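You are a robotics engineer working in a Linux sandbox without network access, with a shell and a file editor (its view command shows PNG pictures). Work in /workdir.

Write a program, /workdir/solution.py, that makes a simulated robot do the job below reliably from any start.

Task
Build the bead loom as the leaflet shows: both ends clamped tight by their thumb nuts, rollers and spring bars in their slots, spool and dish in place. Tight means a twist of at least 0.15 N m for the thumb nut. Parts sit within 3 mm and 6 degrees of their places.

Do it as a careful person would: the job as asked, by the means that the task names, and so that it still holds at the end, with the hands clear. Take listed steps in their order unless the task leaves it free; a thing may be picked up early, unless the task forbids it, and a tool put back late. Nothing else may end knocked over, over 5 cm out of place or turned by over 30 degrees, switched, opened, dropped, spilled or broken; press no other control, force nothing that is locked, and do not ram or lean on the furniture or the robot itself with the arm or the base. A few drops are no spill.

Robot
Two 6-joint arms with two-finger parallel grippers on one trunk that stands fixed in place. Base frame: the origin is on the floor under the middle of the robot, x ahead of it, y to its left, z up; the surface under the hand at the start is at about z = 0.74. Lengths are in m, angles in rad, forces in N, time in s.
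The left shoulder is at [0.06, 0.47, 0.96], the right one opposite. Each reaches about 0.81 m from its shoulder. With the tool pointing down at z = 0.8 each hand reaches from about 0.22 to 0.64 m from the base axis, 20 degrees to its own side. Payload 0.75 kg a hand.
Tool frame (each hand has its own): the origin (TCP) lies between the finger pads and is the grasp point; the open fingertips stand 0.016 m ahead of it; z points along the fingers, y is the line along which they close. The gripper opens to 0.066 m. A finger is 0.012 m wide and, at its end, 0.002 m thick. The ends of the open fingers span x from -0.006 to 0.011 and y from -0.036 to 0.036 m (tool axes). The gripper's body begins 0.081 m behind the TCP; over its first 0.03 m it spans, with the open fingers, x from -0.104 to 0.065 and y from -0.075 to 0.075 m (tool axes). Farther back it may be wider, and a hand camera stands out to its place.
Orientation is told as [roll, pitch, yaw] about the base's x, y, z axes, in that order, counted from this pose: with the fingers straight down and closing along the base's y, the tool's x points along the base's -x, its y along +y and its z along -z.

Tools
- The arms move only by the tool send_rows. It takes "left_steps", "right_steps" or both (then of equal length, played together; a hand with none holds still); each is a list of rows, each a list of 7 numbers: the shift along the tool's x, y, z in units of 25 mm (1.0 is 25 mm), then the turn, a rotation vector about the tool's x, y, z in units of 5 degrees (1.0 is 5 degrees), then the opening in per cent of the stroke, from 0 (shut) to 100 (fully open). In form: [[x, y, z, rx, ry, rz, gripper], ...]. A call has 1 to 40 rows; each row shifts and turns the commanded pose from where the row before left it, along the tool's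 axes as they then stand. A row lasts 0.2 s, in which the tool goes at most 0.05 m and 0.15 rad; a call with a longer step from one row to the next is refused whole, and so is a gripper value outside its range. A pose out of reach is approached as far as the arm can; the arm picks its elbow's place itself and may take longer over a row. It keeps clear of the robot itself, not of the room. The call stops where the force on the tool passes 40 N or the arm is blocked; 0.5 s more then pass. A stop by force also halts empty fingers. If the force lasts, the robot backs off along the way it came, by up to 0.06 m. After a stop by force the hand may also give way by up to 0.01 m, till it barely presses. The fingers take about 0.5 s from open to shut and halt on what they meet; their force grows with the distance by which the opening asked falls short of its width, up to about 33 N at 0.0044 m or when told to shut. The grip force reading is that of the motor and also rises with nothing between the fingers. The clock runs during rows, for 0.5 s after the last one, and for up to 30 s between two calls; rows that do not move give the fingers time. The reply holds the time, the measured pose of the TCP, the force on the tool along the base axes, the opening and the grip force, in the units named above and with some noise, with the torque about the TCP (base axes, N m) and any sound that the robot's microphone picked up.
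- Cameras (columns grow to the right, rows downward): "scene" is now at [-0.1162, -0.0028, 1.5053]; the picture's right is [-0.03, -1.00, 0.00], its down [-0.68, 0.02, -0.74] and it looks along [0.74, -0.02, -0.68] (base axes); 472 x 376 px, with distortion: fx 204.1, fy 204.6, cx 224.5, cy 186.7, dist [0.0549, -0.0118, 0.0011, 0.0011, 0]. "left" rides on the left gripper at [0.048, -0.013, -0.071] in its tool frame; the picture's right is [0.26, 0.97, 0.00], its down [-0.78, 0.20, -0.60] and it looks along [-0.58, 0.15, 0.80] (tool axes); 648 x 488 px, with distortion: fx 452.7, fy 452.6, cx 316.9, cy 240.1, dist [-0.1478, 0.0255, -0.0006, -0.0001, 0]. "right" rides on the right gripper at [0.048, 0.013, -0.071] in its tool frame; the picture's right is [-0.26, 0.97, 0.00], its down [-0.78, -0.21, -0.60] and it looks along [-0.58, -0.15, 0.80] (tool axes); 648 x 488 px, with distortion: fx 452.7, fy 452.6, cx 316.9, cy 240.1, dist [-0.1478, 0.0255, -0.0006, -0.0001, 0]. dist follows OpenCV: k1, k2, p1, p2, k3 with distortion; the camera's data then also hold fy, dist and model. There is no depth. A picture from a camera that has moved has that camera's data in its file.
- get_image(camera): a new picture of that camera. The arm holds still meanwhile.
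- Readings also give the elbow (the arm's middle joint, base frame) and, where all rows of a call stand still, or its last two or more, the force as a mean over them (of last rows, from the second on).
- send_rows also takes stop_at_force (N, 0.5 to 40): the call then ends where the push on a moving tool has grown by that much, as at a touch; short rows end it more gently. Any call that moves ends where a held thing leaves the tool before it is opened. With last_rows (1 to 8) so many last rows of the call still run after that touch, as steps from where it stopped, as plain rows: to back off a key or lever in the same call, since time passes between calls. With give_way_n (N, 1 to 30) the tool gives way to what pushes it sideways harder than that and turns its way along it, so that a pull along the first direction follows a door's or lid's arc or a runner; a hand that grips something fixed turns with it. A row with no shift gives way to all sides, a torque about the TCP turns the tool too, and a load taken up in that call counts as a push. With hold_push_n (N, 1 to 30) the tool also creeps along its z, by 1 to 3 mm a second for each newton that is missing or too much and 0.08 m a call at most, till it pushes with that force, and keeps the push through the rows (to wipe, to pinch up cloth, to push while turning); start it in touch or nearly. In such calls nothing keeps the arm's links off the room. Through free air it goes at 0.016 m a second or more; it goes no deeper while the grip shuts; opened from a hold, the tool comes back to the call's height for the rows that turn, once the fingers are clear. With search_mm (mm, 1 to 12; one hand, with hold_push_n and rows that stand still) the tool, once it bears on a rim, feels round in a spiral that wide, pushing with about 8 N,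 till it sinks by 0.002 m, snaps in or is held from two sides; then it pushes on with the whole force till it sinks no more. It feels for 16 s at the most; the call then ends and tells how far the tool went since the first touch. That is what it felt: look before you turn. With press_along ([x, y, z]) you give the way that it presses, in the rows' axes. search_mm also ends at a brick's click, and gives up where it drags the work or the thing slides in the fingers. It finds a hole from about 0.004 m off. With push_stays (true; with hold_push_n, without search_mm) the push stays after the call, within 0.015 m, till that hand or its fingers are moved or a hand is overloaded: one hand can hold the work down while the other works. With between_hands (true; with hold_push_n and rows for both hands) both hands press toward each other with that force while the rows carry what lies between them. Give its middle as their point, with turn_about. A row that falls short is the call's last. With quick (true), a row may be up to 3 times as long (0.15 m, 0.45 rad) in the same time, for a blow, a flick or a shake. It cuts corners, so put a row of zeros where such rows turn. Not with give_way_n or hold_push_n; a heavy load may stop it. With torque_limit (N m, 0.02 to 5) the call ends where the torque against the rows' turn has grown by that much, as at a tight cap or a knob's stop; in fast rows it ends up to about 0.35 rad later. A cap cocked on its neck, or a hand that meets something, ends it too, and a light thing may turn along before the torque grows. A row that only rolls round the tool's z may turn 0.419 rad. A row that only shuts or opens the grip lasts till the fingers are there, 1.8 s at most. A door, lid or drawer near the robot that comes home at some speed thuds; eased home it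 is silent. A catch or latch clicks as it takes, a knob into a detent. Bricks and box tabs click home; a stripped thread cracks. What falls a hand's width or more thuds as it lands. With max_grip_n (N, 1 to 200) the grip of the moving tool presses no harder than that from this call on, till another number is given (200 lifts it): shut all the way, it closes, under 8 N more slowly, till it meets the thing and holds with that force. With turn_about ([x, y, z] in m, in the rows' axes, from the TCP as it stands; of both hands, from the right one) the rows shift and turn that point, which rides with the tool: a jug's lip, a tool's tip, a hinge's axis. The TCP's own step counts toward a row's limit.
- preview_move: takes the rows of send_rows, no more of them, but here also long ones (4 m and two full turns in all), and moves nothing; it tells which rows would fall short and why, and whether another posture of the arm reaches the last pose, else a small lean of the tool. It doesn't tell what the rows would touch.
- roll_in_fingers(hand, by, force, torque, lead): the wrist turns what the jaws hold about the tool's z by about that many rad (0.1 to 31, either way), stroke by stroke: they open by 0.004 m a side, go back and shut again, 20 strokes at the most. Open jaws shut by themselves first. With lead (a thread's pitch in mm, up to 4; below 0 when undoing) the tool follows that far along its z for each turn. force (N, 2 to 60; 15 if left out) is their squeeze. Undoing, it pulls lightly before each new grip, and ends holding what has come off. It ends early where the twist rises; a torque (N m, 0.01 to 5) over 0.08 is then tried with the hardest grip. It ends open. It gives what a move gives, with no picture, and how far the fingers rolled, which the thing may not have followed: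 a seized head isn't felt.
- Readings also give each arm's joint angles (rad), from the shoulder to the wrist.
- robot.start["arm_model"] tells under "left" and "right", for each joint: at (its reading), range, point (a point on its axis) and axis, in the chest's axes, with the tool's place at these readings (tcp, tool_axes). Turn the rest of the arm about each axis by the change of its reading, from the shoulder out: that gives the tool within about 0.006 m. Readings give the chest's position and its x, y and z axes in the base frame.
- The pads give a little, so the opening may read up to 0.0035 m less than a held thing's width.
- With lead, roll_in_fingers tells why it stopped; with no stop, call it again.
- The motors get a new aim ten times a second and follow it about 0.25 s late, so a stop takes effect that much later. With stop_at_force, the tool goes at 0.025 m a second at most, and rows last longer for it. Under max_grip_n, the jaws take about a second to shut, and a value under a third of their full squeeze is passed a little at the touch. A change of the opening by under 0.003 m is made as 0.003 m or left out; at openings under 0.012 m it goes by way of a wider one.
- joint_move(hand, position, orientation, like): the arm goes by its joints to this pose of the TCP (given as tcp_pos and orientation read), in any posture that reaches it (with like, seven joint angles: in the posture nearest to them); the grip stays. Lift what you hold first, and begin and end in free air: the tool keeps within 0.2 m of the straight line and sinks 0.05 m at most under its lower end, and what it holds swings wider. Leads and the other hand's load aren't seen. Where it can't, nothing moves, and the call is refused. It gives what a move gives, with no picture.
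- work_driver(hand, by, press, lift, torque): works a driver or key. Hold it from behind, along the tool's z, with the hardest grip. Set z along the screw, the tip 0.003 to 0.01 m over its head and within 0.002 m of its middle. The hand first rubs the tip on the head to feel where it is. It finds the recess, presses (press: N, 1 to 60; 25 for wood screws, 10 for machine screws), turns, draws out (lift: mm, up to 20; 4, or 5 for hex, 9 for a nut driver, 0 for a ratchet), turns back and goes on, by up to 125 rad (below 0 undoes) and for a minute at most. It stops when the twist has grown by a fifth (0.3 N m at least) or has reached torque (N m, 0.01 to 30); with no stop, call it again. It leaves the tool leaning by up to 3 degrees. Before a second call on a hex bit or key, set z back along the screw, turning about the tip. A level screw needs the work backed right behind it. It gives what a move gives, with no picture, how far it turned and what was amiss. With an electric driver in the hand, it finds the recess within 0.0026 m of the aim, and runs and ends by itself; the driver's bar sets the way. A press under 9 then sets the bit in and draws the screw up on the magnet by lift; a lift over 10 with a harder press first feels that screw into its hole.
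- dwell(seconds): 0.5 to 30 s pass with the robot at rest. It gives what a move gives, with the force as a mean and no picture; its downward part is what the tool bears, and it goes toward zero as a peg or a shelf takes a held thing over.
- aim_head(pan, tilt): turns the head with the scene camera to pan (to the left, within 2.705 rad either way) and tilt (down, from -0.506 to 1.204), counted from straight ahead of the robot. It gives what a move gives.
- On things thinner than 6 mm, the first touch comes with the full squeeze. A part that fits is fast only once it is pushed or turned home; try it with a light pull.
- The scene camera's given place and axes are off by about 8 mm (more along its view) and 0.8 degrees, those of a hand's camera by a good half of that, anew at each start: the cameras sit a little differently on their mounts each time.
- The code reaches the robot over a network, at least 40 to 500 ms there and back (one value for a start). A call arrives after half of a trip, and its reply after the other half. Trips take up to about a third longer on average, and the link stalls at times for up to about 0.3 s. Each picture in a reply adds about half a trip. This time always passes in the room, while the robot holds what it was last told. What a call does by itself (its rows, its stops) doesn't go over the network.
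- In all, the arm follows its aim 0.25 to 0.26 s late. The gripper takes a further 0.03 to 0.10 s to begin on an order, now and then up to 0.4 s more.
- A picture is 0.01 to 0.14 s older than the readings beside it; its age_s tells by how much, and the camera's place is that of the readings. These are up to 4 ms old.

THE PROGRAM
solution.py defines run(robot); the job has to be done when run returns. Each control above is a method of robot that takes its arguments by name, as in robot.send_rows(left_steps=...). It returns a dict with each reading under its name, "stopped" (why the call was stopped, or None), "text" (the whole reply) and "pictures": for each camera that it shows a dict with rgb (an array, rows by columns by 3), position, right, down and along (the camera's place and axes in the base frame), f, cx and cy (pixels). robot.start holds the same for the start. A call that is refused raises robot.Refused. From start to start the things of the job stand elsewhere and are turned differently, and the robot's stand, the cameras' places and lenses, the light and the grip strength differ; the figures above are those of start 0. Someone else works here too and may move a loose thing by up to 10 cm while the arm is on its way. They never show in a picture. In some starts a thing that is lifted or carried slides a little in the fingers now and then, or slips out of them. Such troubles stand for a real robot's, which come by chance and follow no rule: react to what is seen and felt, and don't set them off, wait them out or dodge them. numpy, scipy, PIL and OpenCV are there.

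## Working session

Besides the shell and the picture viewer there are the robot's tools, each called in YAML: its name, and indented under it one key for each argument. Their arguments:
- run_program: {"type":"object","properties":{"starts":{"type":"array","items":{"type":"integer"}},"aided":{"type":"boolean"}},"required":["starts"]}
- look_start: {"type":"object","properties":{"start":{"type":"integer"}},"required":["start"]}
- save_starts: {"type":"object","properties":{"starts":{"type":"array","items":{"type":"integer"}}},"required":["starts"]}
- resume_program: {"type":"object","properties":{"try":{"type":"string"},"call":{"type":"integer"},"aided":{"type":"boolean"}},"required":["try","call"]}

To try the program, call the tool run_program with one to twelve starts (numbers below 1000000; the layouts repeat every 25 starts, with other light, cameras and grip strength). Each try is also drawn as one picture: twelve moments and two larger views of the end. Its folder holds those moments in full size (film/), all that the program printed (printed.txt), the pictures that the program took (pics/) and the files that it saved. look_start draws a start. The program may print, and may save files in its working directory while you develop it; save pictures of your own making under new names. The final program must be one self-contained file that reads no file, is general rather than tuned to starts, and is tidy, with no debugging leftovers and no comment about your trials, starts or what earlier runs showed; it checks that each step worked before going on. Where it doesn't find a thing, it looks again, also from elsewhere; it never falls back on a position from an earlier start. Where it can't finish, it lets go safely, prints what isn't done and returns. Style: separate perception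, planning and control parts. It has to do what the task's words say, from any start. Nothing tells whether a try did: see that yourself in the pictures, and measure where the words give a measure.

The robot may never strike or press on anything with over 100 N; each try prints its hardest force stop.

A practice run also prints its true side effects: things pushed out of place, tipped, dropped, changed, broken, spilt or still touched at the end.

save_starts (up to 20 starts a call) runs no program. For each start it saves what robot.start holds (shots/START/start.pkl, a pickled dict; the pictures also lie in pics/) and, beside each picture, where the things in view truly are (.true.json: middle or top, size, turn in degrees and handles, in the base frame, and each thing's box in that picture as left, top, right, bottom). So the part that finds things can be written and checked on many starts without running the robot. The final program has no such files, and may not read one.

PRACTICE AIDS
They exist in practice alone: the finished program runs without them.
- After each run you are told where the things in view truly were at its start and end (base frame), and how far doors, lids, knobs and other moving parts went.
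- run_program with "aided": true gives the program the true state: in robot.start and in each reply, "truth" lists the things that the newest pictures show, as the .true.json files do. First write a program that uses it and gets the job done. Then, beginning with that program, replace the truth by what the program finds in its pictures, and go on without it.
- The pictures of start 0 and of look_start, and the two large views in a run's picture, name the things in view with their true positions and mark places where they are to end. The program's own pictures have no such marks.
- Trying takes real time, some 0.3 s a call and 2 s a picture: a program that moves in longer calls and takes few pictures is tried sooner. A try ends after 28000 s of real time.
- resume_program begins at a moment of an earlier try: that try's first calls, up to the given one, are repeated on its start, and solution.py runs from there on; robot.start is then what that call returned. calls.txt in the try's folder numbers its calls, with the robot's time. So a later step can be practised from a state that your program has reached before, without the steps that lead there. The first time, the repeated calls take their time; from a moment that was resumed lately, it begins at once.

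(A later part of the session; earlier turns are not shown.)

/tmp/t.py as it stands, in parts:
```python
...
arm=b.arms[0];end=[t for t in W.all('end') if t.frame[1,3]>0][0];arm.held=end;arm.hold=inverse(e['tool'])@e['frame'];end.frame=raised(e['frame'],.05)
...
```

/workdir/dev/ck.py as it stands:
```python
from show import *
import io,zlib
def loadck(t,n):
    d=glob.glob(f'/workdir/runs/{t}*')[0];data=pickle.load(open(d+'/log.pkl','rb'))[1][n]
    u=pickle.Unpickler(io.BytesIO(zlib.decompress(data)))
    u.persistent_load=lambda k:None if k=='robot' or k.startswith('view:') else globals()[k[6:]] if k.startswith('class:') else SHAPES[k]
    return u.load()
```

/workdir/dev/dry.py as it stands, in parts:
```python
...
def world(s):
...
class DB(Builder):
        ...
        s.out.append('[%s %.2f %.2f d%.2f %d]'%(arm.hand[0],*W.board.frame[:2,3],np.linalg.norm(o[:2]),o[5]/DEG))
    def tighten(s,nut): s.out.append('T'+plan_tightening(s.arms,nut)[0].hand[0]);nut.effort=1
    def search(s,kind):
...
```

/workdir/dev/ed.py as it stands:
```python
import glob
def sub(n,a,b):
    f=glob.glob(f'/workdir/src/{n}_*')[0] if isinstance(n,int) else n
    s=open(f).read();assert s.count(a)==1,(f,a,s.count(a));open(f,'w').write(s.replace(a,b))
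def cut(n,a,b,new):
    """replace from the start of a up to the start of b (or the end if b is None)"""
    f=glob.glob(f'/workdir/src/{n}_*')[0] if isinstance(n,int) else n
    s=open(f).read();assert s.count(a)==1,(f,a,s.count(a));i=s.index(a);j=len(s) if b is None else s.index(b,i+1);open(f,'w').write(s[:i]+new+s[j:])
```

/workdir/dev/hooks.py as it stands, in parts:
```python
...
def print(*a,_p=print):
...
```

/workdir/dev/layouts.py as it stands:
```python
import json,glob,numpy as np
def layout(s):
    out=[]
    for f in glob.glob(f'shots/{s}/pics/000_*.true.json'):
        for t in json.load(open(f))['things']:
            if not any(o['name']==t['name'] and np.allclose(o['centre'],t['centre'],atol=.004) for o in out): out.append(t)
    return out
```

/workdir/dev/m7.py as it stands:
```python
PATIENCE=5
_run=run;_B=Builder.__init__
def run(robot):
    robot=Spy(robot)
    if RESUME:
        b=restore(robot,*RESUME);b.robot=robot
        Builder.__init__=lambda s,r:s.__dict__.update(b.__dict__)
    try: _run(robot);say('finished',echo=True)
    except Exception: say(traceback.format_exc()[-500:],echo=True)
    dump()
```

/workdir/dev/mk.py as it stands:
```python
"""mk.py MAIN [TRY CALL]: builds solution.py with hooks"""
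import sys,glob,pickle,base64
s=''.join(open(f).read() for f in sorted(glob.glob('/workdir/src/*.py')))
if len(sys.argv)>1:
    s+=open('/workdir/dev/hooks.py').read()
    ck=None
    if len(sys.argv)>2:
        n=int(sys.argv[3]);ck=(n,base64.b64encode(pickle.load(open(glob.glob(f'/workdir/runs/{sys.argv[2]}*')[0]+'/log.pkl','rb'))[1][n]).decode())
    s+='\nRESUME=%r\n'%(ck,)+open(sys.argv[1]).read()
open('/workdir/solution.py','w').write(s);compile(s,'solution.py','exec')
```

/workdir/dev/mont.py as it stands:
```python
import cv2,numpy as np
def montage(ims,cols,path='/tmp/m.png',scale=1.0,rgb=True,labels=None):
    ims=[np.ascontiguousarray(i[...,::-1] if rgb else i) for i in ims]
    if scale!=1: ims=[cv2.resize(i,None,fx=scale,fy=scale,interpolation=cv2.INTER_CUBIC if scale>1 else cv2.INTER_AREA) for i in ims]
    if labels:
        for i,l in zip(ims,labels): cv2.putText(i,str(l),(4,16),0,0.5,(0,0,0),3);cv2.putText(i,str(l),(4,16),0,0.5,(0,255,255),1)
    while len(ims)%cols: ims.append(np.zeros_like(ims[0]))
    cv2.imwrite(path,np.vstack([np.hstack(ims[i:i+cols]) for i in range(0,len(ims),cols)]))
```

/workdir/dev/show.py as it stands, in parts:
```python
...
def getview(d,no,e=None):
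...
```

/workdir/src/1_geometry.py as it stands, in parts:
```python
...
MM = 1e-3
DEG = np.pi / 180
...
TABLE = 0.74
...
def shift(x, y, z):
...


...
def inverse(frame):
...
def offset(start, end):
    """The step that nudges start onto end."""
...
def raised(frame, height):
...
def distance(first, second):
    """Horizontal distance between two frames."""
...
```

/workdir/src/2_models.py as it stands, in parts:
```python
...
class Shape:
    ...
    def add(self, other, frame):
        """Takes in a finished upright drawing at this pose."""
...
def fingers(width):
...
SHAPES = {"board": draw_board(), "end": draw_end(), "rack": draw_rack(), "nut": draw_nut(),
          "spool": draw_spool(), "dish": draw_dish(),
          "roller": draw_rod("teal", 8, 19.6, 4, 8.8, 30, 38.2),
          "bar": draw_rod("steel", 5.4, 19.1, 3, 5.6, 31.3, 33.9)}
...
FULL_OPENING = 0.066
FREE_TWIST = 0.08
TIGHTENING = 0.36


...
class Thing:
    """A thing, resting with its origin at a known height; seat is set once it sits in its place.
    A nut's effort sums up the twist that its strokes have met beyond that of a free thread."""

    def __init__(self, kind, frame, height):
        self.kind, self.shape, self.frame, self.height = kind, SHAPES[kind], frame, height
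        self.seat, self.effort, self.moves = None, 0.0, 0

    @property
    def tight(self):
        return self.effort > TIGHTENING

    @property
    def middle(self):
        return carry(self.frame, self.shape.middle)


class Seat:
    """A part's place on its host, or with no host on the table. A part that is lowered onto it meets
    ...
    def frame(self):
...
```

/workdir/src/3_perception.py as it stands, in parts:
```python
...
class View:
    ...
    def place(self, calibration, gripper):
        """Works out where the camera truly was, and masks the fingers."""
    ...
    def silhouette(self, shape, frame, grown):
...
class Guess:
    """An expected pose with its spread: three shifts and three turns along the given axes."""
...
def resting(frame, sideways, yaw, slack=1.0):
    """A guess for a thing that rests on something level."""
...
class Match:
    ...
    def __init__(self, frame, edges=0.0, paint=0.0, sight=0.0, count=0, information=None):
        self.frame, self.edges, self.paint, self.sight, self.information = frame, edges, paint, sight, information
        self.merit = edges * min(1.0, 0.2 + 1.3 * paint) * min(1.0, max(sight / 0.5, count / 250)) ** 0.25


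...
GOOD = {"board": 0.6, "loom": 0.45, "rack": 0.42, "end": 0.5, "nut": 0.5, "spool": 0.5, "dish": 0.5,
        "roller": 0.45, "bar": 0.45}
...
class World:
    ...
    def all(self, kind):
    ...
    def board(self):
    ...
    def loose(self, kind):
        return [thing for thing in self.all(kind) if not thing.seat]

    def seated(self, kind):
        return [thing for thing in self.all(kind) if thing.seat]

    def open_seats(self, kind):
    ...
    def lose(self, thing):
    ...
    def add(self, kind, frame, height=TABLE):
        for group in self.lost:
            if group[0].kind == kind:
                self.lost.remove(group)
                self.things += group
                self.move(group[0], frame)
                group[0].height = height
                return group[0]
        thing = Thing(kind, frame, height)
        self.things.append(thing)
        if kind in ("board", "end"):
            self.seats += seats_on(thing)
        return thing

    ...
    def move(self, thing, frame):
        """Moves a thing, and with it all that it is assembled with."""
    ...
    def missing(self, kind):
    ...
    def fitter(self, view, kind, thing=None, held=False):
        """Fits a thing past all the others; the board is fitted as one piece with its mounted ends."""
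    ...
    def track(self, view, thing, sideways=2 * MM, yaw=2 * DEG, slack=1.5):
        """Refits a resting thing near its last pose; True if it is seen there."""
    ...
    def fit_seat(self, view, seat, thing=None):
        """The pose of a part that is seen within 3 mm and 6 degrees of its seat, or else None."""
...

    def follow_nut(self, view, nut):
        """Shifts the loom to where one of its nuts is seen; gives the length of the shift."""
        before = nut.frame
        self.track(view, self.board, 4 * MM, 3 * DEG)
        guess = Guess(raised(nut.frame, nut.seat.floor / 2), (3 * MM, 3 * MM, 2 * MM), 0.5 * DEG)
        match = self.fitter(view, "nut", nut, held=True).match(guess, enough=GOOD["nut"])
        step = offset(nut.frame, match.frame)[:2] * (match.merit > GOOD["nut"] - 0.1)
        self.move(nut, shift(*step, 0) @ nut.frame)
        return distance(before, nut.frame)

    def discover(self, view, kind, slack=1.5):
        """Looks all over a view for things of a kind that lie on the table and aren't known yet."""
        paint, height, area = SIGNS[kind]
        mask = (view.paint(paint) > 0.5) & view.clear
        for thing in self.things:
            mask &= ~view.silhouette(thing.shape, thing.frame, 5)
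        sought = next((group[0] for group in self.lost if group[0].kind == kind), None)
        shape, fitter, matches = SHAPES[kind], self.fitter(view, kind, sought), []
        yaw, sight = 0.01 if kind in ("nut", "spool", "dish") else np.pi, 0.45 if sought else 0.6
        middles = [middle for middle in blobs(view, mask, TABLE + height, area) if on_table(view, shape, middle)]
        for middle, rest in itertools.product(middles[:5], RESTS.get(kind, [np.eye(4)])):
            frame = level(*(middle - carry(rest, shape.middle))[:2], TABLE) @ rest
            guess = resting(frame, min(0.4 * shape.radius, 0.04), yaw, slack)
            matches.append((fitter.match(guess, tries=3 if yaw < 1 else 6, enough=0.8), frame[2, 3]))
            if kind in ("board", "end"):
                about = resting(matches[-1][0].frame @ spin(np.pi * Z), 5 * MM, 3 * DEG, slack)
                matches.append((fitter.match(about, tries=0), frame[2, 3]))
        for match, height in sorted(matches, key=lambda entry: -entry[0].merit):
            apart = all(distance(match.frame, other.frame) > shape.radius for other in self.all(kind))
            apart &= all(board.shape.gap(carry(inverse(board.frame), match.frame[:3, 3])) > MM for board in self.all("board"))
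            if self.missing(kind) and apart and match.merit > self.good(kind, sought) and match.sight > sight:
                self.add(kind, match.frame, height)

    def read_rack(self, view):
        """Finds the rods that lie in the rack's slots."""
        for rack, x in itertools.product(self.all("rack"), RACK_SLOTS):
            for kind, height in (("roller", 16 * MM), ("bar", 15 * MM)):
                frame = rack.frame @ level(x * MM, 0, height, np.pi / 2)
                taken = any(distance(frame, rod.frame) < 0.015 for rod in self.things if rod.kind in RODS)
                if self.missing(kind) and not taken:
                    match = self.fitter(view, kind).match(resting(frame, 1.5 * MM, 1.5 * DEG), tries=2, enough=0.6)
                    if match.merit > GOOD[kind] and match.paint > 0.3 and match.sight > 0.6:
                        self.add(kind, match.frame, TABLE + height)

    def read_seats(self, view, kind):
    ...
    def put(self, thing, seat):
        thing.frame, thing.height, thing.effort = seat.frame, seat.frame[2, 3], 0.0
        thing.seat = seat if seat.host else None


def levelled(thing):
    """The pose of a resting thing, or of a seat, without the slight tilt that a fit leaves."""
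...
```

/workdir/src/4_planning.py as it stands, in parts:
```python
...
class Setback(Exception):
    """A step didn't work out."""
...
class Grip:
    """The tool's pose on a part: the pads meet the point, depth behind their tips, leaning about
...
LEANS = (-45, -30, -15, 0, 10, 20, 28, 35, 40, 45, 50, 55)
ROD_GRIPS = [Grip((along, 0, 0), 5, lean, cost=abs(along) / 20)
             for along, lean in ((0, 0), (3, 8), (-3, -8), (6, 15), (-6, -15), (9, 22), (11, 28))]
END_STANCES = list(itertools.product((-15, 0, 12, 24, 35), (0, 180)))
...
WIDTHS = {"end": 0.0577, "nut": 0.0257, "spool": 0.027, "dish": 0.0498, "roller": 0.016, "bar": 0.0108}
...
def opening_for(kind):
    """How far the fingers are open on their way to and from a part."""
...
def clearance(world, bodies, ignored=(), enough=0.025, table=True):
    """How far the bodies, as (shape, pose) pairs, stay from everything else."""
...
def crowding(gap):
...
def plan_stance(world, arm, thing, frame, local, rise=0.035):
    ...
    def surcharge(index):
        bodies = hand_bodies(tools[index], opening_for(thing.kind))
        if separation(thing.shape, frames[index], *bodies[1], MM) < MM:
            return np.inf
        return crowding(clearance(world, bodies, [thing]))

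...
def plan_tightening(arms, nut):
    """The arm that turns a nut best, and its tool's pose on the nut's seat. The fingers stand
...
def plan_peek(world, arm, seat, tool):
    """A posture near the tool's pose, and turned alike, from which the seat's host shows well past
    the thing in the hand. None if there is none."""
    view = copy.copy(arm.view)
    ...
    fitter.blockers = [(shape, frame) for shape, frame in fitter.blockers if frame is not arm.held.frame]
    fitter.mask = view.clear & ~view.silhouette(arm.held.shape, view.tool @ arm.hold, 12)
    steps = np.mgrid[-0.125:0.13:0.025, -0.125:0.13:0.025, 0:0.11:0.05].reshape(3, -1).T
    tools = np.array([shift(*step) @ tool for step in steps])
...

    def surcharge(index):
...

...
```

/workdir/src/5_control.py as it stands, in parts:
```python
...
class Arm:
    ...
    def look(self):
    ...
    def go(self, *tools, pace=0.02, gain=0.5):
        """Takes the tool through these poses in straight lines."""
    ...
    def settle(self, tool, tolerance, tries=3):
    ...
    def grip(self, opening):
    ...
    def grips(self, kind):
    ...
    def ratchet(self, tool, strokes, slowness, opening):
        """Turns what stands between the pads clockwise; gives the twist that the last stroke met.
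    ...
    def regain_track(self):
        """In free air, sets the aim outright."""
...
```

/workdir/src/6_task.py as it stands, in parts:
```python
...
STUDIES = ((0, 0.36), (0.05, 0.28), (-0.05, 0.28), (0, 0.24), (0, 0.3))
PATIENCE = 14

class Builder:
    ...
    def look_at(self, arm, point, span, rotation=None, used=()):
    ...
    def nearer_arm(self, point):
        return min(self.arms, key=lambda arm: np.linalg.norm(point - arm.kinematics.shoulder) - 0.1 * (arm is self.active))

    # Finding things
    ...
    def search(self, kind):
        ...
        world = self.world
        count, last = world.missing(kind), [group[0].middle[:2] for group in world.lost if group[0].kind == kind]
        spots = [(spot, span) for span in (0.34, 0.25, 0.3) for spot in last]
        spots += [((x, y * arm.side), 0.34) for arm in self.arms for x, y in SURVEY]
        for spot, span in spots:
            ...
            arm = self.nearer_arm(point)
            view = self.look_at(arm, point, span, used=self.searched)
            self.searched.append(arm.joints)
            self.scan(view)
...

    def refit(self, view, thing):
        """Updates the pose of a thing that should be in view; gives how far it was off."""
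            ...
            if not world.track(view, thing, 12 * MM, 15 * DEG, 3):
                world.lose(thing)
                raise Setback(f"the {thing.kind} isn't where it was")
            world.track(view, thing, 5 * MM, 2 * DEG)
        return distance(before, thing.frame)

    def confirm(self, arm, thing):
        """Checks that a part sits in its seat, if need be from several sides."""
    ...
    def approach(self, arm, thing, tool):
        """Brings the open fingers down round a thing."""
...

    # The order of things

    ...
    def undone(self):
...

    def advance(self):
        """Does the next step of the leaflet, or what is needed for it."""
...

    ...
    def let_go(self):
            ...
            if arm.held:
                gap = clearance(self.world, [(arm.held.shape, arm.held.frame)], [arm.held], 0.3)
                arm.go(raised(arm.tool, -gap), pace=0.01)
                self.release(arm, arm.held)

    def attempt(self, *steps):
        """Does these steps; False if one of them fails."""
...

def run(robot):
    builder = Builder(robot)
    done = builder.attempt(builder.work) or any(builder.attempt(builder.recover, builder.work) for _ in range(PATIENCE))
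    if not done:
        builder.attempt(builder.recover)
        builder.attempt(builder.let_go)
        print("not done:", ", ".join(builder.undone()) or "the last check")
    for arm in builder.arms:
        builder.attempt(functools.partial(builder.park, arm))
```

View /tmp/m.png

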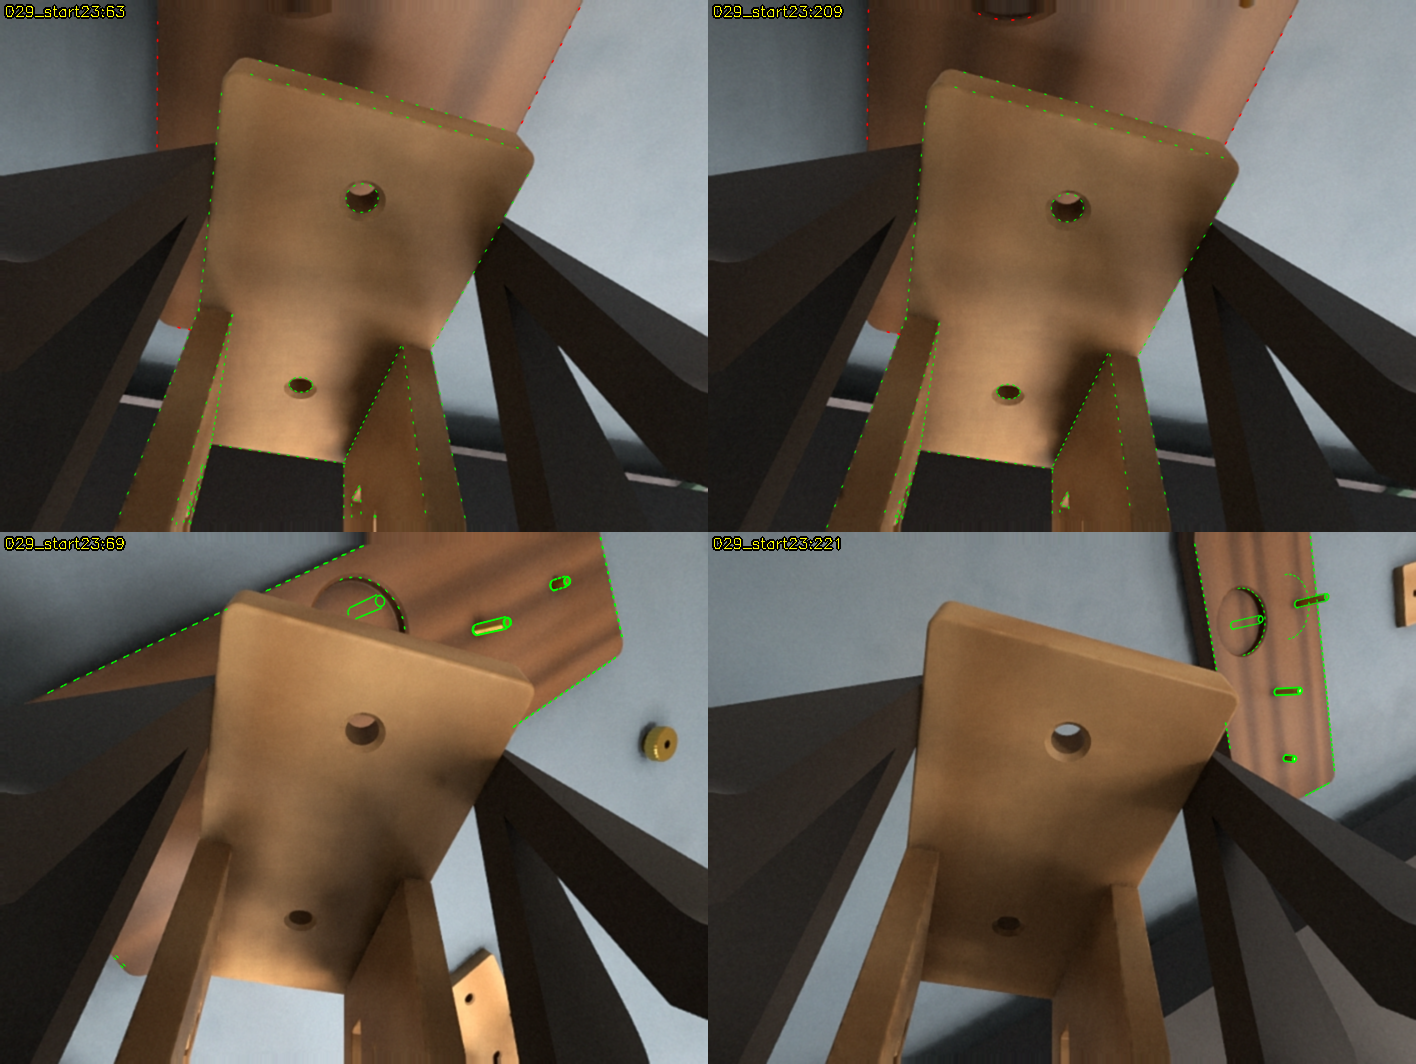

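```bash
cd /workdir/dev && cat >> /tmp/t.py <<'E'
print('peek')
v=getview(d,209,e);arm.view=v;arm.width=.0573
seat=[s for s in W.open_seats('end') if s.frame[0,3]<.35][0]
tool=raised(levelled(seat),seat.entry+.04)@inverse(arm.hold)
_ch=cheapest
def cheapest(costs,sur,most):
    steps = np.mgrid[-0.125:0.13:0.025, -0.125:0.13:0.025, 0:0.11:0.05].reshape(3, -1).T
    r=[(costs[i]+sur(i),costs[i],i) for i in range(len(costs)) if costs[i]<np.inf]
    print(len(r),sum(x[0]<np.inf for x in r))
    for t,c,i in sorted(r)[:8]: print('%.2f %.2f'%(t,c),steps[i])
    return _ch(costs,sur,most)
import lib;lib.cheapest=cheapest
plan_peek(W,arm,seat,tool)
E
cp /tmp/t.py t1.py; python t1.py
```

```text
end [445. 225. 740.] -30.00000000000003
rack [627.16 376.69 740.  ] -97.30917271518136
bar [629.07 395.54 755.11] -6.891026933981584
roller [623.73 358.49 756.23] -7.376902107704822
bar [619.29 320.47 755.33] -5.694543535630832
end [ 373.94 -177.15  740.  ] -89.16502253034926
spool [ 575.68 -182.81  739.52] -9.206513041328433e-06
dish [ 673.66 -262.25  739.95] 7.007628010835578e-05
nut [595.21 -69.78 740.3 ] -0.0009640897599912477
nut [ 674.04 -193.09  739.89] -0.00034814049380794027
roller [632.01 429.91 756.27] -7.97812157587489
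board [395.53  75.43 740.16] -179.16293349035558
96
[0.4  0.21] 0 [0.01] 0.0009621943422064572 inf
[0.4  0.21] 30 [0.02] 0.0009621943422064572 inf
[0.4  0.21] 90 [0.05] 0.0009621943422064572 inf
[0.4  0.21] 150 [inf] 0.0009621943422064572 inf
[0.4  0.21] 180 [0.07] 0.0009621943422064572 inf
[0.4  0.21] -150 [0.04] 0.0009621943422064572 inf
[0.4  0.21] -90 [0.01] 0.0009621943422064572 inf
[0.4  0.21] -30 [0.] 0.0009621943422064572 inf
[0.37 0.21] 0 [0.01] 0.0009621943422064572 inf
[0.37 0.21] 30 [0.02] 0.0009621943422064572 inf
[0.37 0.21] 90 [0.06] 0.0009621943422064572 inf
[0.37 0.21] 150 [inf] 0.0009621943422064572 inf
[0.37 0.21] 180 [0.06] 0.0009621943422064572 inf
[0.37 0.21] -150 [0.04] 0.0009621943422064572 inf
[0.37 0.21] -90 [0.01] 0.0009621943422064572 inf
[0.37 0.21] -30 [0.] 0.0009621943422064572 inf
[0.43 0.21] 0 [0.01] 0.0009621943422064572 inf
[0.43 0.21] 30 [0.02] 0.0009621943422064572 inf
[0.43 0.21] 90 [0.05] 0.0009621943422064572 inf
[0.43 0.21] 150 [inf] 0.0009621943422064572 inf
[0.43 0.21] 180 [0.09] 0.0009621943422064572 inf
[0.43 0.21] -150 [0.04] 0.0009621943422064572 inf
[0.43 0.21] -90 [0.01] 0.0009621943422064572 inf
[0.43 0.21] -30 [0.] 0.0009621943422064572 inf
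[0.34 0.21] 0 [0.01] 0.0009621943422064572 inf
[0.34 0.21] 30 [0.02] 0.0009621943422064572 inf
[0.34 0.21] 90 [0.06] 0.0009621943422064572 inf
[0.34 0.21] 150 [inf] 0.0009621943422064572 inf
[0.34 0.21] 180 [0.06] 0.0009621943422064572 inf
[0.34 0.21] -150 [0.04] 0.0009621943422064572 inf
[0.34 0.21] -90 [0.01] 0.0009621943422064572 inf
[0.34 0.21] -30 [0.] 0.0009621943422064572 inf
[0.39 0.23] 0 [0.01] 0.0009621943422064572 inf
[0.39 0.23] 30 [0.02] 0.0009621943422064572 inf
[0.39 0.23] 60 [0.03] 0.0009621943422064572 inf
[0.39 0.23] 90 [0.05] 0.0009621943422064572 inf
[0.39 0.23] 120 [0.86] 0.0009621943422064572 inf
[0.39 0.23] 150 [inf] 0.0009621943422064572 inf
[0.39 0.23] 180 [0.07] 0.0009621943422064572 inf
[0.39 0.23] -150 [0.04] 0.0009621943422064572 inf
[0.39 0.23] -120 [0.02] 0.0009621943422064572 inf
[0.39 0.23] -90 [0.01] 0.0009621943422064572 inf
[0.39 0.23] -60 [0.] 0.0009621943422064572 inf
[0.39 0.23] -30 [0.] 0.0009621943422064572 inf
[0.42 0.23] 0 [0.] 0.0009621943422064572 inf
[0.42 0.23] 30 [0.02] 0.0009621943422064572 inf
[0.42 0.23] 60 [0.03] 0.0009621943422064572 inf
[0.42 0.23] 90 [0.05] 0.0009621943422064572 inf
[0.42 0.23] 120 [0.69] 0.0009621943422064572 inf
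[0.42 0.23] 150 [inf] 0.0009621943422064572 inf
[0.42 0.23] 180 [0.1] 0.0009621943422064572 inf
[0.42 0.23] -150 [0.04] 0.0009621943422064572 inf
[0.42 0.23] -120 [0.02] 0.0009621943422064572 inf
[0.42 0.23] -90 [0.01] 0.0009621943422064572 inf
[0.42 0.23] -60 [0.] 0.0009621943422064572 inf
[0.42 0.23] -30 [0.] 0.0009621943422064572 inf
[0.35 0.23] 0 [0.01] 0.0009621943422064572 inf
[0.35 0.23] 30 [0.02] 0.0009621943422064572 inf
[0.35 0.23] 60 [0.03] 0.0009621943422064572 inf
[0.35 0.23] 90 [0.06] 0.0009621943422064572 inf
[0.35 0.23] 120 [1.08] 0.0009621943422064572 inf
[0.35 0.23] 150 [inf] 0.0009621943422064572 inf
[0.35 0.23] 180 [0.06] 0.0009621943422064572 inf
[0.35 0.23] -150 [0.04] 0.0009621943422064572 inf
[0.35 0.23] -120 [0.02] 0.0009621943422064572 inf
[0.35 0.23] -90 [0.01] 0.0009621943422064572 inf
[0.35 0.23] -60 [0.] 0.0009621943422064572 inf
[0.35 0.23] -30 [0.] 0.0009621943422064572 inf
[0.46 0.21] 0 [0.] 0.0009621943422064572 inf
[0.46 0.21] 30 [0.01] 0.0009621943422064572 inf
[0.46 0.21] 90 [0.05] 0.0009621943422064572 inf
[0.46 0.21] 150 [inf] 0.0009621943422064572 inf
[0.46 0.21] 180 [0.13] 0.0009621943422064572 inf
[0.46 0.21] -150 [0.04] 0.0009621943422064572 inf
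[0.46 0.21] -90 [0.01] 0.0009621943422064572 inf
[0.46 0.21] -30 [0.] 0.0009621943422064572 inf
[0.44 0.23] 0 [0.] 0.0009621943422064572 inf
[0.44 0.23] 30 [0.01] 0.0009621943422064572 inf
[0.44 0.23] 60 [0.03] 0.0009621943422064572 inf
[0.44 0.23] 90 [0.05] 0.0009621943422064572 inf
[0.44 0.23] 120 [0.56] 0.0009621943422064572 inf
[0.44 0.23] 150 [inf] 0.0009621943422064572 inf
[0.44 0.23] 180 [0.15] 0.0009621943422064572 inf
[0.44 0.23] -150 [0.04] 0.0009621943422064572 inf
[0.44 0.23] -120 [0.02] 0.0009621943422064572 inf
[0.44 0.23] -90 [0.01] 0.0009621943422064572 inf
[0.44 0.23] -60 [0.] 0.0009621943422064572 inf
[0.44 0.23] -30 [0.] 0.0009621943422064572 inf
[0.31 0.21] 0 [0.01] 0.0009621943422064572 inf
[0.31 0.21] 30 [0.02] 0.0009621943422064572 inf
[0.31 0.21] 90 [0.06] 0.0009621943422064572 inf
[0.31 0.21] 150 [1.03] 0.0009621943422064572 inf
[0.31 0.21] 180 [0.06] 0.0009621943422064572 inf
[0.31 0.21] -150 [0.03] 0.0009621943422064572 inf
[0.31 0.21] -90 [0.01] 0.0009621943422064572 inf
[0.31 0.21] -30 [0.] 0.0009621943422064572 inf
[[30 30 30 30 30 30 30 30 30 30 30 30 30 30 30 30 30 30 30 30 30 30]
 [30 30 30 30 30 30 30 30 30 30 30 30 30 30 30 30 30 30 30 30 30 30]
 [30 30 30 30 30 30 30 30 30 30 30 30 30 30 30 30 30 30 30 30 30 30]
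 [30 30 30 30 30 30 30 30 30 30 30 30 30 30 30 30 30 30 30 30 30 30]
 [30 30 30 30 30 30 30 30 30 30 30 30 30 30 30 30 30 30 30 30 30 30]
 [30 30 30 30 30 30 30 30 30 30 30 30 30 30 30 30 30 30 30 30 30 30]
 [30 30 30 30 30 30 30 30 30 30 30 30 30 30 30 30 30 30 30 30 30 30]
 [30 30 30 30 30 30 30 30 30 30 30 30 30 30 30 30 30 30 30 30 30 30]
 [30 30 30 30 30 30 30 30 30 30 30 30 30 30 30 30 30 30 30 30 30 30]
 [30 30 30 30 30 30 30 30 30 30 30 30 30 30 30 30 30 30 30 30 30 30]
 [30 30 30 30 30 30 30 30 30 30 30 30 30 30 30 30 30 30 30 30 30 30]
 [30 29 29 29 29 28 28 28 28 28 28 28 28 28 28 28 29 29 30 30 30 30]
 [27 26 26 26 26 26 26 26 26 26 25 25 24 24 24 25 26 26 27 28 30 30]
 [24 24 24 24 23 22 22 22 22 22 22 22 21 21 21 22 23 23 24 26 28 30]
 [21 20 20 20 20 20 20 20 20 20 19 19 18 18 18 19 20 20 22 24 25 28]
 [18 18 18 18 17 16 16 16 16 16 16 16 16 16 16 16 17 18 19 21 23 26]
 [15 14 14 14 14 13 13 13 13 13 13 13 12 12 12 13 14 15 17 19 22 24]
 [12 11 11 11 11 10 10 10 10 10 10 10 10 10 10 10 11 13 15 17 20 22]
 [ 9  8  8  8  8  7  7  7  7  7  7  7  6  6  6  7  9 11 13 16 19 22]
 [ 6  6  6  6  5  4  4  4  4  4  4  4  4  4  4  4  7  9 12 15 18 21]
 [ 3  2  2  2  2  2  2  2  2  2  2  1  0  0  0  3  6  9 12 15 18 21]
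 [ 0 -2 -2 -2 -2 -2 -2 -2 -2 -2 -2 -2 -4 -4 -2  2  6  8 11 14 17 20]]
peek
321 277
0.41 0.07 [0.03 0.   0.  ]
0.51 0.18 [ 0.05 -0.05  0.  ]
0.54 0.09 [0.03 0.03 0.  ]
0.55 0.14 [0.03 0.05 0.  ]
0.55 0.07 [-0.02  0.    0.  ]
0.55 0.09 [-0.02  0.03  0.  ]
0.56 0.14 [ 0.05 -0.02  0.  ]
0.58 0.14 [ 0.03 -0.05  0.  ]
```

```bash
cd /workdir/dev && cat > e8.py <<'E'
from ed import *
# models
sub(2,'''    A nut's effort sums up the twist that its strokes have met beyond that of a free thread."""
''','''    A nut that has been spun down keeps the twists that its further strokes have met."""
''')
sub(2,'''        self.seat, self.effort, self.moves = None, 0.0, 0

    @property
    def tight(self):
        return self.effort > TIGHTENING
''','''        self.seat, self.twists, self.moves = None, [], 0

    @property
    def tight(self):
        """The twist reads coarsely, and the less of it the fingers pass on, the more strokes it takes."""
        return len(self.twists) >= np.interp(np.median(self.twists or 0), (0.08, 0.11, 0.16, 0.25), (100, 30, 18, 6))

    @property
    def placed(self):
        return bool(self.seat) and self.seat.host.kind != "rack"
''')
sub(2,'FREE_TWIST = 0.08\nTIGHTENING = 0.36\n','')
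sub(2,'seat is set once it sits in its place.','seat is set while it sits on another.')
# perception
sub(3,'thing.frame, thing.height, thing.effort = seat.frame, seat.frame[2, 3], 0.0','thing.frame, thing.height, thing.twists = seat.frame, seat.frame[2, 3], []')
sub(3,'''        self.merit = edges * min(1.0, 0.2 + 1.3 * paint) * min(1.0, max(sight / 0.5, count / 250)) ** 0.25
''','''        self.merit = edges * min(1.0, 0.2 + 1.3 * paint) * min(1.0, max((sight / 0.5) ** 0.25, (count / 250) ** 0.15))
''')
sub(3,'if not thing.seat]','if not thing.placed]')
sub(3,'for thing in self.all(kind) if thing.seat]','for thing in self.all(kind) if thing.placed]')
sub(3,'''                        self.add(kind, match.frame, TABLE + height)
''','''                        rod = self.add(kind, match.frame, TABLE + height)
                        rod.seat = Seat(kind, rack, inverse(rack.frame) @ rod.frame, 12 * MM)
''')
cut(3,'    def follow_nut(','    def discover(','''    def follow_nut(self, view, nut):
        """Refits the loom round the nut between the fingers. Gives the nut's height over its seat,
        or None if they aren't seen."""
        loom = self.fitter(view, "board", self.board).match(resting(levelled(self.board), 4 * MM, 4 * DEG), enough=0.45)
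        if loom.merit < 0.3:
            return None
        self.move(self.board, raised(loom.frame, TABLE - loom.frame[2, 3]))
        guess = Guess(raised(nut.frame, nut.seat.floor / 2), (2 * MM, 2 * MM, 2 * MM), 0.5 * DEG)
        match = self.fitter(view, "nut", nut, held=True).match(guess, enough=GOOD["nut"])
        if match.merit < GOOD["nut"] - 0.1:
            return None
        step = offset(nut.frame, match.frame)
        self.move(nut, shift(*step[:2], 0) @ nut.frame)
        return step[2]

''')
sub(3,'0.45 if sought else 0.6','0.35 if sought else 0.6')
sub(3,'''        for match, height in sorted(matches, key=lambda entry: -entry[0].merit):
''','''        heading = sought.frame[:3, 0] if sought and kind == "board" else np.zeros(3)
        for match, height in sorted(matches, key=lambda entry: -entry[0].merit - 0.05 * heading @ entry[0].frame[:3, 0]):
''')
# planning
sub(4,'return crowding(clearance(world, bodies, [thing]))','return crowding(clearance(world, bodies, [thing], table=not arm.held))')
sub(4,'''    fitter.mask = view.clear & ~view.silhouette(arm.held.shape, view.tool @ arm.hold, 12)
''','''    free = view.clear & ~view.silhouette(arm.held.shape, view.tool @ arm.hold, 0)
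    fitter.mask = cv2.erode(free.astype(np.uint8), np.ones((45, 45), np.uint8)) > 0
''')
# task
cut(6,'    def tighten(','    # The order of things','''    def watch_nut(self, arm, nut, stance):
        """Opens the fingers round a nut and follows the loom as it creeps; gives the nut's height."""
        arm.grip(opening_for("nut"))
        before, height = stance(), self.world.follow_nut(arm.look(), nut)
        if height is None:
            raise Setback("the nut isn't seen between the fingers")
        if distance(before, stance()) > 4 * MM:
            arm.settle(stance(), 1.6 * MM)
        return height

    def turn_nut(self, arm, nut, stance, strokes, slowness):
        twist = arm.ratchet(stance(), strokes, slowness, WIDTHS["nut"] + 7 * MM)
        if not arm.grips("nut"):
            raise Setback("the fingers slid off the nut")
        if arm.width < WIDTHS["nut"] - 1.7 * MM:
            self.watch_nut(arm, nut, stance)
        return twist

    def spin_down(self, arm, nut, stance):
        """Spins a nut till it is seen low and either resists or has had three turns more."""
        lows = 0
        for _ in range(10):
            lows = lows + 1 if self.watch_nut(arm, nut, stance) < MM else 0
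            for _ in range(4):
                if self.turn_nut(arm, nut, stance, 3, 1) > 0.2 and lows:
                    return
            if lows == 2:
                return
        raise Setback("the nut doesn't go down")

    def draw_up(self, arm, nut, stance):
        """Tightens a nut that is down; where the fingers slip early, slow strokes take it farther."""
        for number in range(40):
            slowness = 15 if np.median(nut.twists or 1) < 0.23 else 1
            if number % 2 == 0 or slowness > 1:
                self.watch_nut(arm, nut, stance)
            nut.twists.append(self.turn_nut(arm, nut, stance, 1, slowness))
            if nut.tight:
                return
        nut.twists = []
        raise Setback("the nut doesn't get tight")

    def tighten(self, nut):
        plan = plan_tightening(self.arms, nut)
        if plan is None:
            raise Setback("no arm reaches the nut from above")
        (arm, local), world = plan, self.world

        def stance():
            return levelled(nut.seat) @ local

        self.refit(self.look_at(arm, nut.middle, 0.17, stance()[:3, :3]), world.board)
        self.approach(arm, nut, stance())
        if not nut.twists:
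            self.spin_down(arm, nut, stance)
        self.draw_up(arm, nut, stance)
        arm.grip(opening_for("nut"))
        arm.go(raised(stance(), 0.06))
        arm.regain_track()
        self.refit(self.look_at(arm, world.board.middle, 0.3), world.board)

''')
sub(6,'''        return min(self.arms, key=lambda arm: np.linalg.norm(point - arm.kinematics.shoulder) - 0.1 * (arm is self.active))
''','''        arms = [arm for arm in self.arms if not arm.held]
        return min(arms, key=lambda arm: np.linalg.norm(point - arm.kinematics.shoulder) - 0.1 * (arm is self.active))
''')
sub(6,'''            view = self.look_at(arm, point, span, used=self.searched)
''','''            view = self.look_at(arm, point, span + 0.3 * SHAPES[kind].radius, used=self.searched)
''')
sub(6,'''for span in (0.34, 0.25, 0.3) for spot''','''for span in (0.32, 0.24, 0.28) for spot''')
sub(6,'''[((x, y * arm.side), 0.34)''','''[((x, y * arm.side), 0.32)''')
sub(6,'''                gap = clearance(self.world, [(arm.held.shape, arm.held.frame)], [arm.held], 0.3)
                arm.go(raised(arm.tool, -gap), pace=0.01)
''','''                depth = 0.0
                while clearance(self.world, [(arm.held.shape, raised(arm.held.frame, -depth))], [arm.held]) > MM:
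                    depth += MM
                arm.go(raised(arm.tool, -depth), pace=0.01)
''')
cut(6,'def run(robot)',None,'''def run(robot):
    builder = Builder(robot)
    done, furthest, failures = builder.attempt(builder.work), 0, 0
    while not done and failures < PATIENCE:
        done = builder.attempt(builder.recover, builder.work)
        failures = 0 if builder.progress() > furthest else failures + 1
        furthest = max(furthest, builder.progress())
    if not done:
        builder.attempt(builder.recover)
        builder.attempt(builder.let_go)
        print("not done:", ", ".join(builder.undone()) or "the last check")
    for arm in builder.arms:
        builder.attempt(functools.partial(builder.park, arm))
''')
sub(6,'''    def advance(self):''','''    def progress(self):
        return sum(thing.placed + thing.tight for thing in self.world.things)

    def advance(self):''')
sub(6,'PATIENCE = 14','PATIENCE = 10')
E
python e8.py && sed -i 's/nut.effort=1/nut.twists=[1]*9/' dry.py && grep -n "\.seat" ../src/*.py | cut -c1-170
```

```text
../src/2_models.py:296:        self.seat, self.twists, self.moves = None, [], 0
../src/2_models.py:305:        return bool(self.seat) and self.seat.host.kind != "rack"
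../src/3_perception.py:405:        self.things, self.lost, self.seats, self.clutter = [], [], [], Clutter()
../src/3_perception.py:421:        hosts, taken = self.all("board") + self.seated("end"), [thing.seat for thing in self.things]
../src/3_perception.py:422:        return [seat for seat in self.seats if seat.kind == kind and seat.host in hosts and seat not in taken]
../src/3_perception.py:425:        thing.seat, thing.moves = None, thing.moves + 1
../src/3_perception.py:440:            self.seats += seats_on(thing)
../src/3_perception.py:445:        direct = [thing for thing in self.things if thing.seat and thing.seat.host is host]
../src/3_perception.py:451:        while thing.seat:
../src/3_perception.py:452:            thing = thing.seat.host
../src/3_perception.py:460:        return [end for end in sum(self.lost, self.things) if end.kind == "end" and end.seat and end.seat.host is host]
../src/3_perception.py:465:        shape = draw_loom(tuple(sorted(int(end.seat.local[0, 3] < 0) for end in ends))) if ends else SHAPES[kind]
../src/3_perception.py:503:        rise = thing.seat.entry / 2
../src/3_perception.py:513:            thing.seat, thing.frame, thing.height = None, guess.frame, guess.frame[2, 3]
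../src/3_perception.py:514:        return not thing.seat
../src/3_perception.py:523:        guess = Guess(raised(nut.frame, nut.seat.floor / 2), (2 * MM, 2 * MM, 2 * MM), 0.5 * DEG)
../src/3_perception.py:565:                        rod.seat = Seat(kind, rack, inverse(rack.frame) @ rod.frame, 12 * MM)
../src/3_perception.py:577:        thing.seat = seat if seat.host else None
../src/4_planning.py:122:        self.cost, self.arm, self.thing, self.grip, self.seat = cost, arm, thing, grip, seat
../src/4_planning.py:196:    costs = [strain(arm.calibration.joints(nut.seat.frame @ local @ swings)).max() for arm, local in options]
../src/4_planning.py:218:    if present < worth or not world.seated("end"):
../src/4_planning.py:222:    takes = {(arm, end, grip): cost + grip.cost for arm in arms for end in world.seated("end")
../src/4_planning.py:230:        return {(arm, end, grip): cost + strain(arm.calibration.joints(frames @ end.seat.local @ grip.local)).max()
../src/6_task.py:136:            world.track(views[-1], thing.seat.host)
../src/6_task.py:137:            if world.fit_seat(views[-1], thing.seat, thing) is not None:
../src/6_task.py:174:        arm.held, thing.seat = thing, None
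../src/6_task.py:253:        self.place(move.arm, move.seat)
../src/6_task.py:254:        if move.seat.host:
../src/6_task.py:322:            return levelled(nut.seat) @ local
../src/6_task.py:339:        for nut in world.seated("nut"):
../src/6_task.py:348:        return [kind for kind in ORDER if sum(kind != "nut" or thing.tight for thing in self.world.seated(kind)) < PARTS[kind]]
../src/6_task.py:370:        for end in world.seated("end"):
../src/6_task.py:375:                if distance(thing.frame, end.frame) < 0.13 and world.fit_seat(view, thing.seat, thing) is None:
```

```bash
cd /workdir/dev && cat > e9.py <<'E'
from ed import *
sub(6,'''                world.lose(thing)
                raise Setback(f"the {thing.kind} isn't where it was")
''','''                while thing.seat and not world.track(view, thing.seat.host, 5 * MM, 3 * DEG):
                    thing = thing.seat.host
                world.lose(thing)
                raise Setback(f"the {thing.kind} isn't where it was")
''')
sub(6,'''        count, last = world.missing(kind), [group[0].middle[:2] for group in world.lost if group[0].kind == kind]
''','''        count, last = world.missing(kind), [thing.middle[:2] for thing in sum(world.lost, []) if thing.kind == kind]
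''')
sub(6,'''                if distance(thing.frame, end.frame) < 0.13 and world.fit_seat(view, thing.seat, thing) is None:
                    self.confirm(arm, thing)
''','''                unclamped = thing.kind not in ("end", "nut") and distance(thing.frame, end.frame) < 0.13
                if unclamped and world.fit_seat(view, thing.seat, thing) is None:
                    self.confirm(arm, thing)
''')
sub(3,'''            if kind in ("board", "end"):
                about''','''            if kind in ("board", "rack", "end"):
                about''')
sub(3,'''if sought and kind == "board" else''','''if sought and kind != "end" else''')
sub(4,'''ROD_GRIPS = [Grip((along, 0, 0), 5, lean, cost=abs(along) / 20)
             for along, lean''','''ROD_GRIPS = [Grip((along, 0, 0), depth, lean, cost=abs(along) / 20 + (5 - depth) / 2) for depth in (5, 2.5)
             for along, lean''')
E
python e9.py && cd .. && timeout 550 python dev/dry.py 3 23 18 2>&1 | tail -5; python dev/mk.py dev/m7.py; sed -i 's/^PATIENCE=5/PATIENCE=3/' dev/m7.py; python dev/mk.py dev/m7.py
```

```text
3 7s Ren1.6/0 [r 0.39 0.05 d0.08 7] Len1.5/0 Rnu0.3/0 Tr Rnu1.4/28 Tl Lro1.1/8 Lro1.1/8 Lba0.8/8 Lba0.9/8 Rsp1.2/40 Rdi2.8/45
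23 15s Len1.4/0 [l 0.40 0.07 d0.00 29] Ren*>(0.27 0.18)5.1/-35 Len1.5/0 Rnu1.6/35 Tl Rnu2.0/28 Tl Lro1.0/8 Lro1.1/8 Lba0.6/0 Lba0.8/0 Rsp0.5/20 Rdi1.3/28
18 13s Len2.8/-24 [l 0.40 0.10 d0.03 15] Len*>(0.28 0.20)4.7/-35 Len1.5/0 Rnu0.7/10 Tl Rnu2.0/40 Tl Lro1.0/8 Lro1.1/8 Lba0.5/0 Lba0.6/0 Rsp1.1/35 Rdi1.7/35
```

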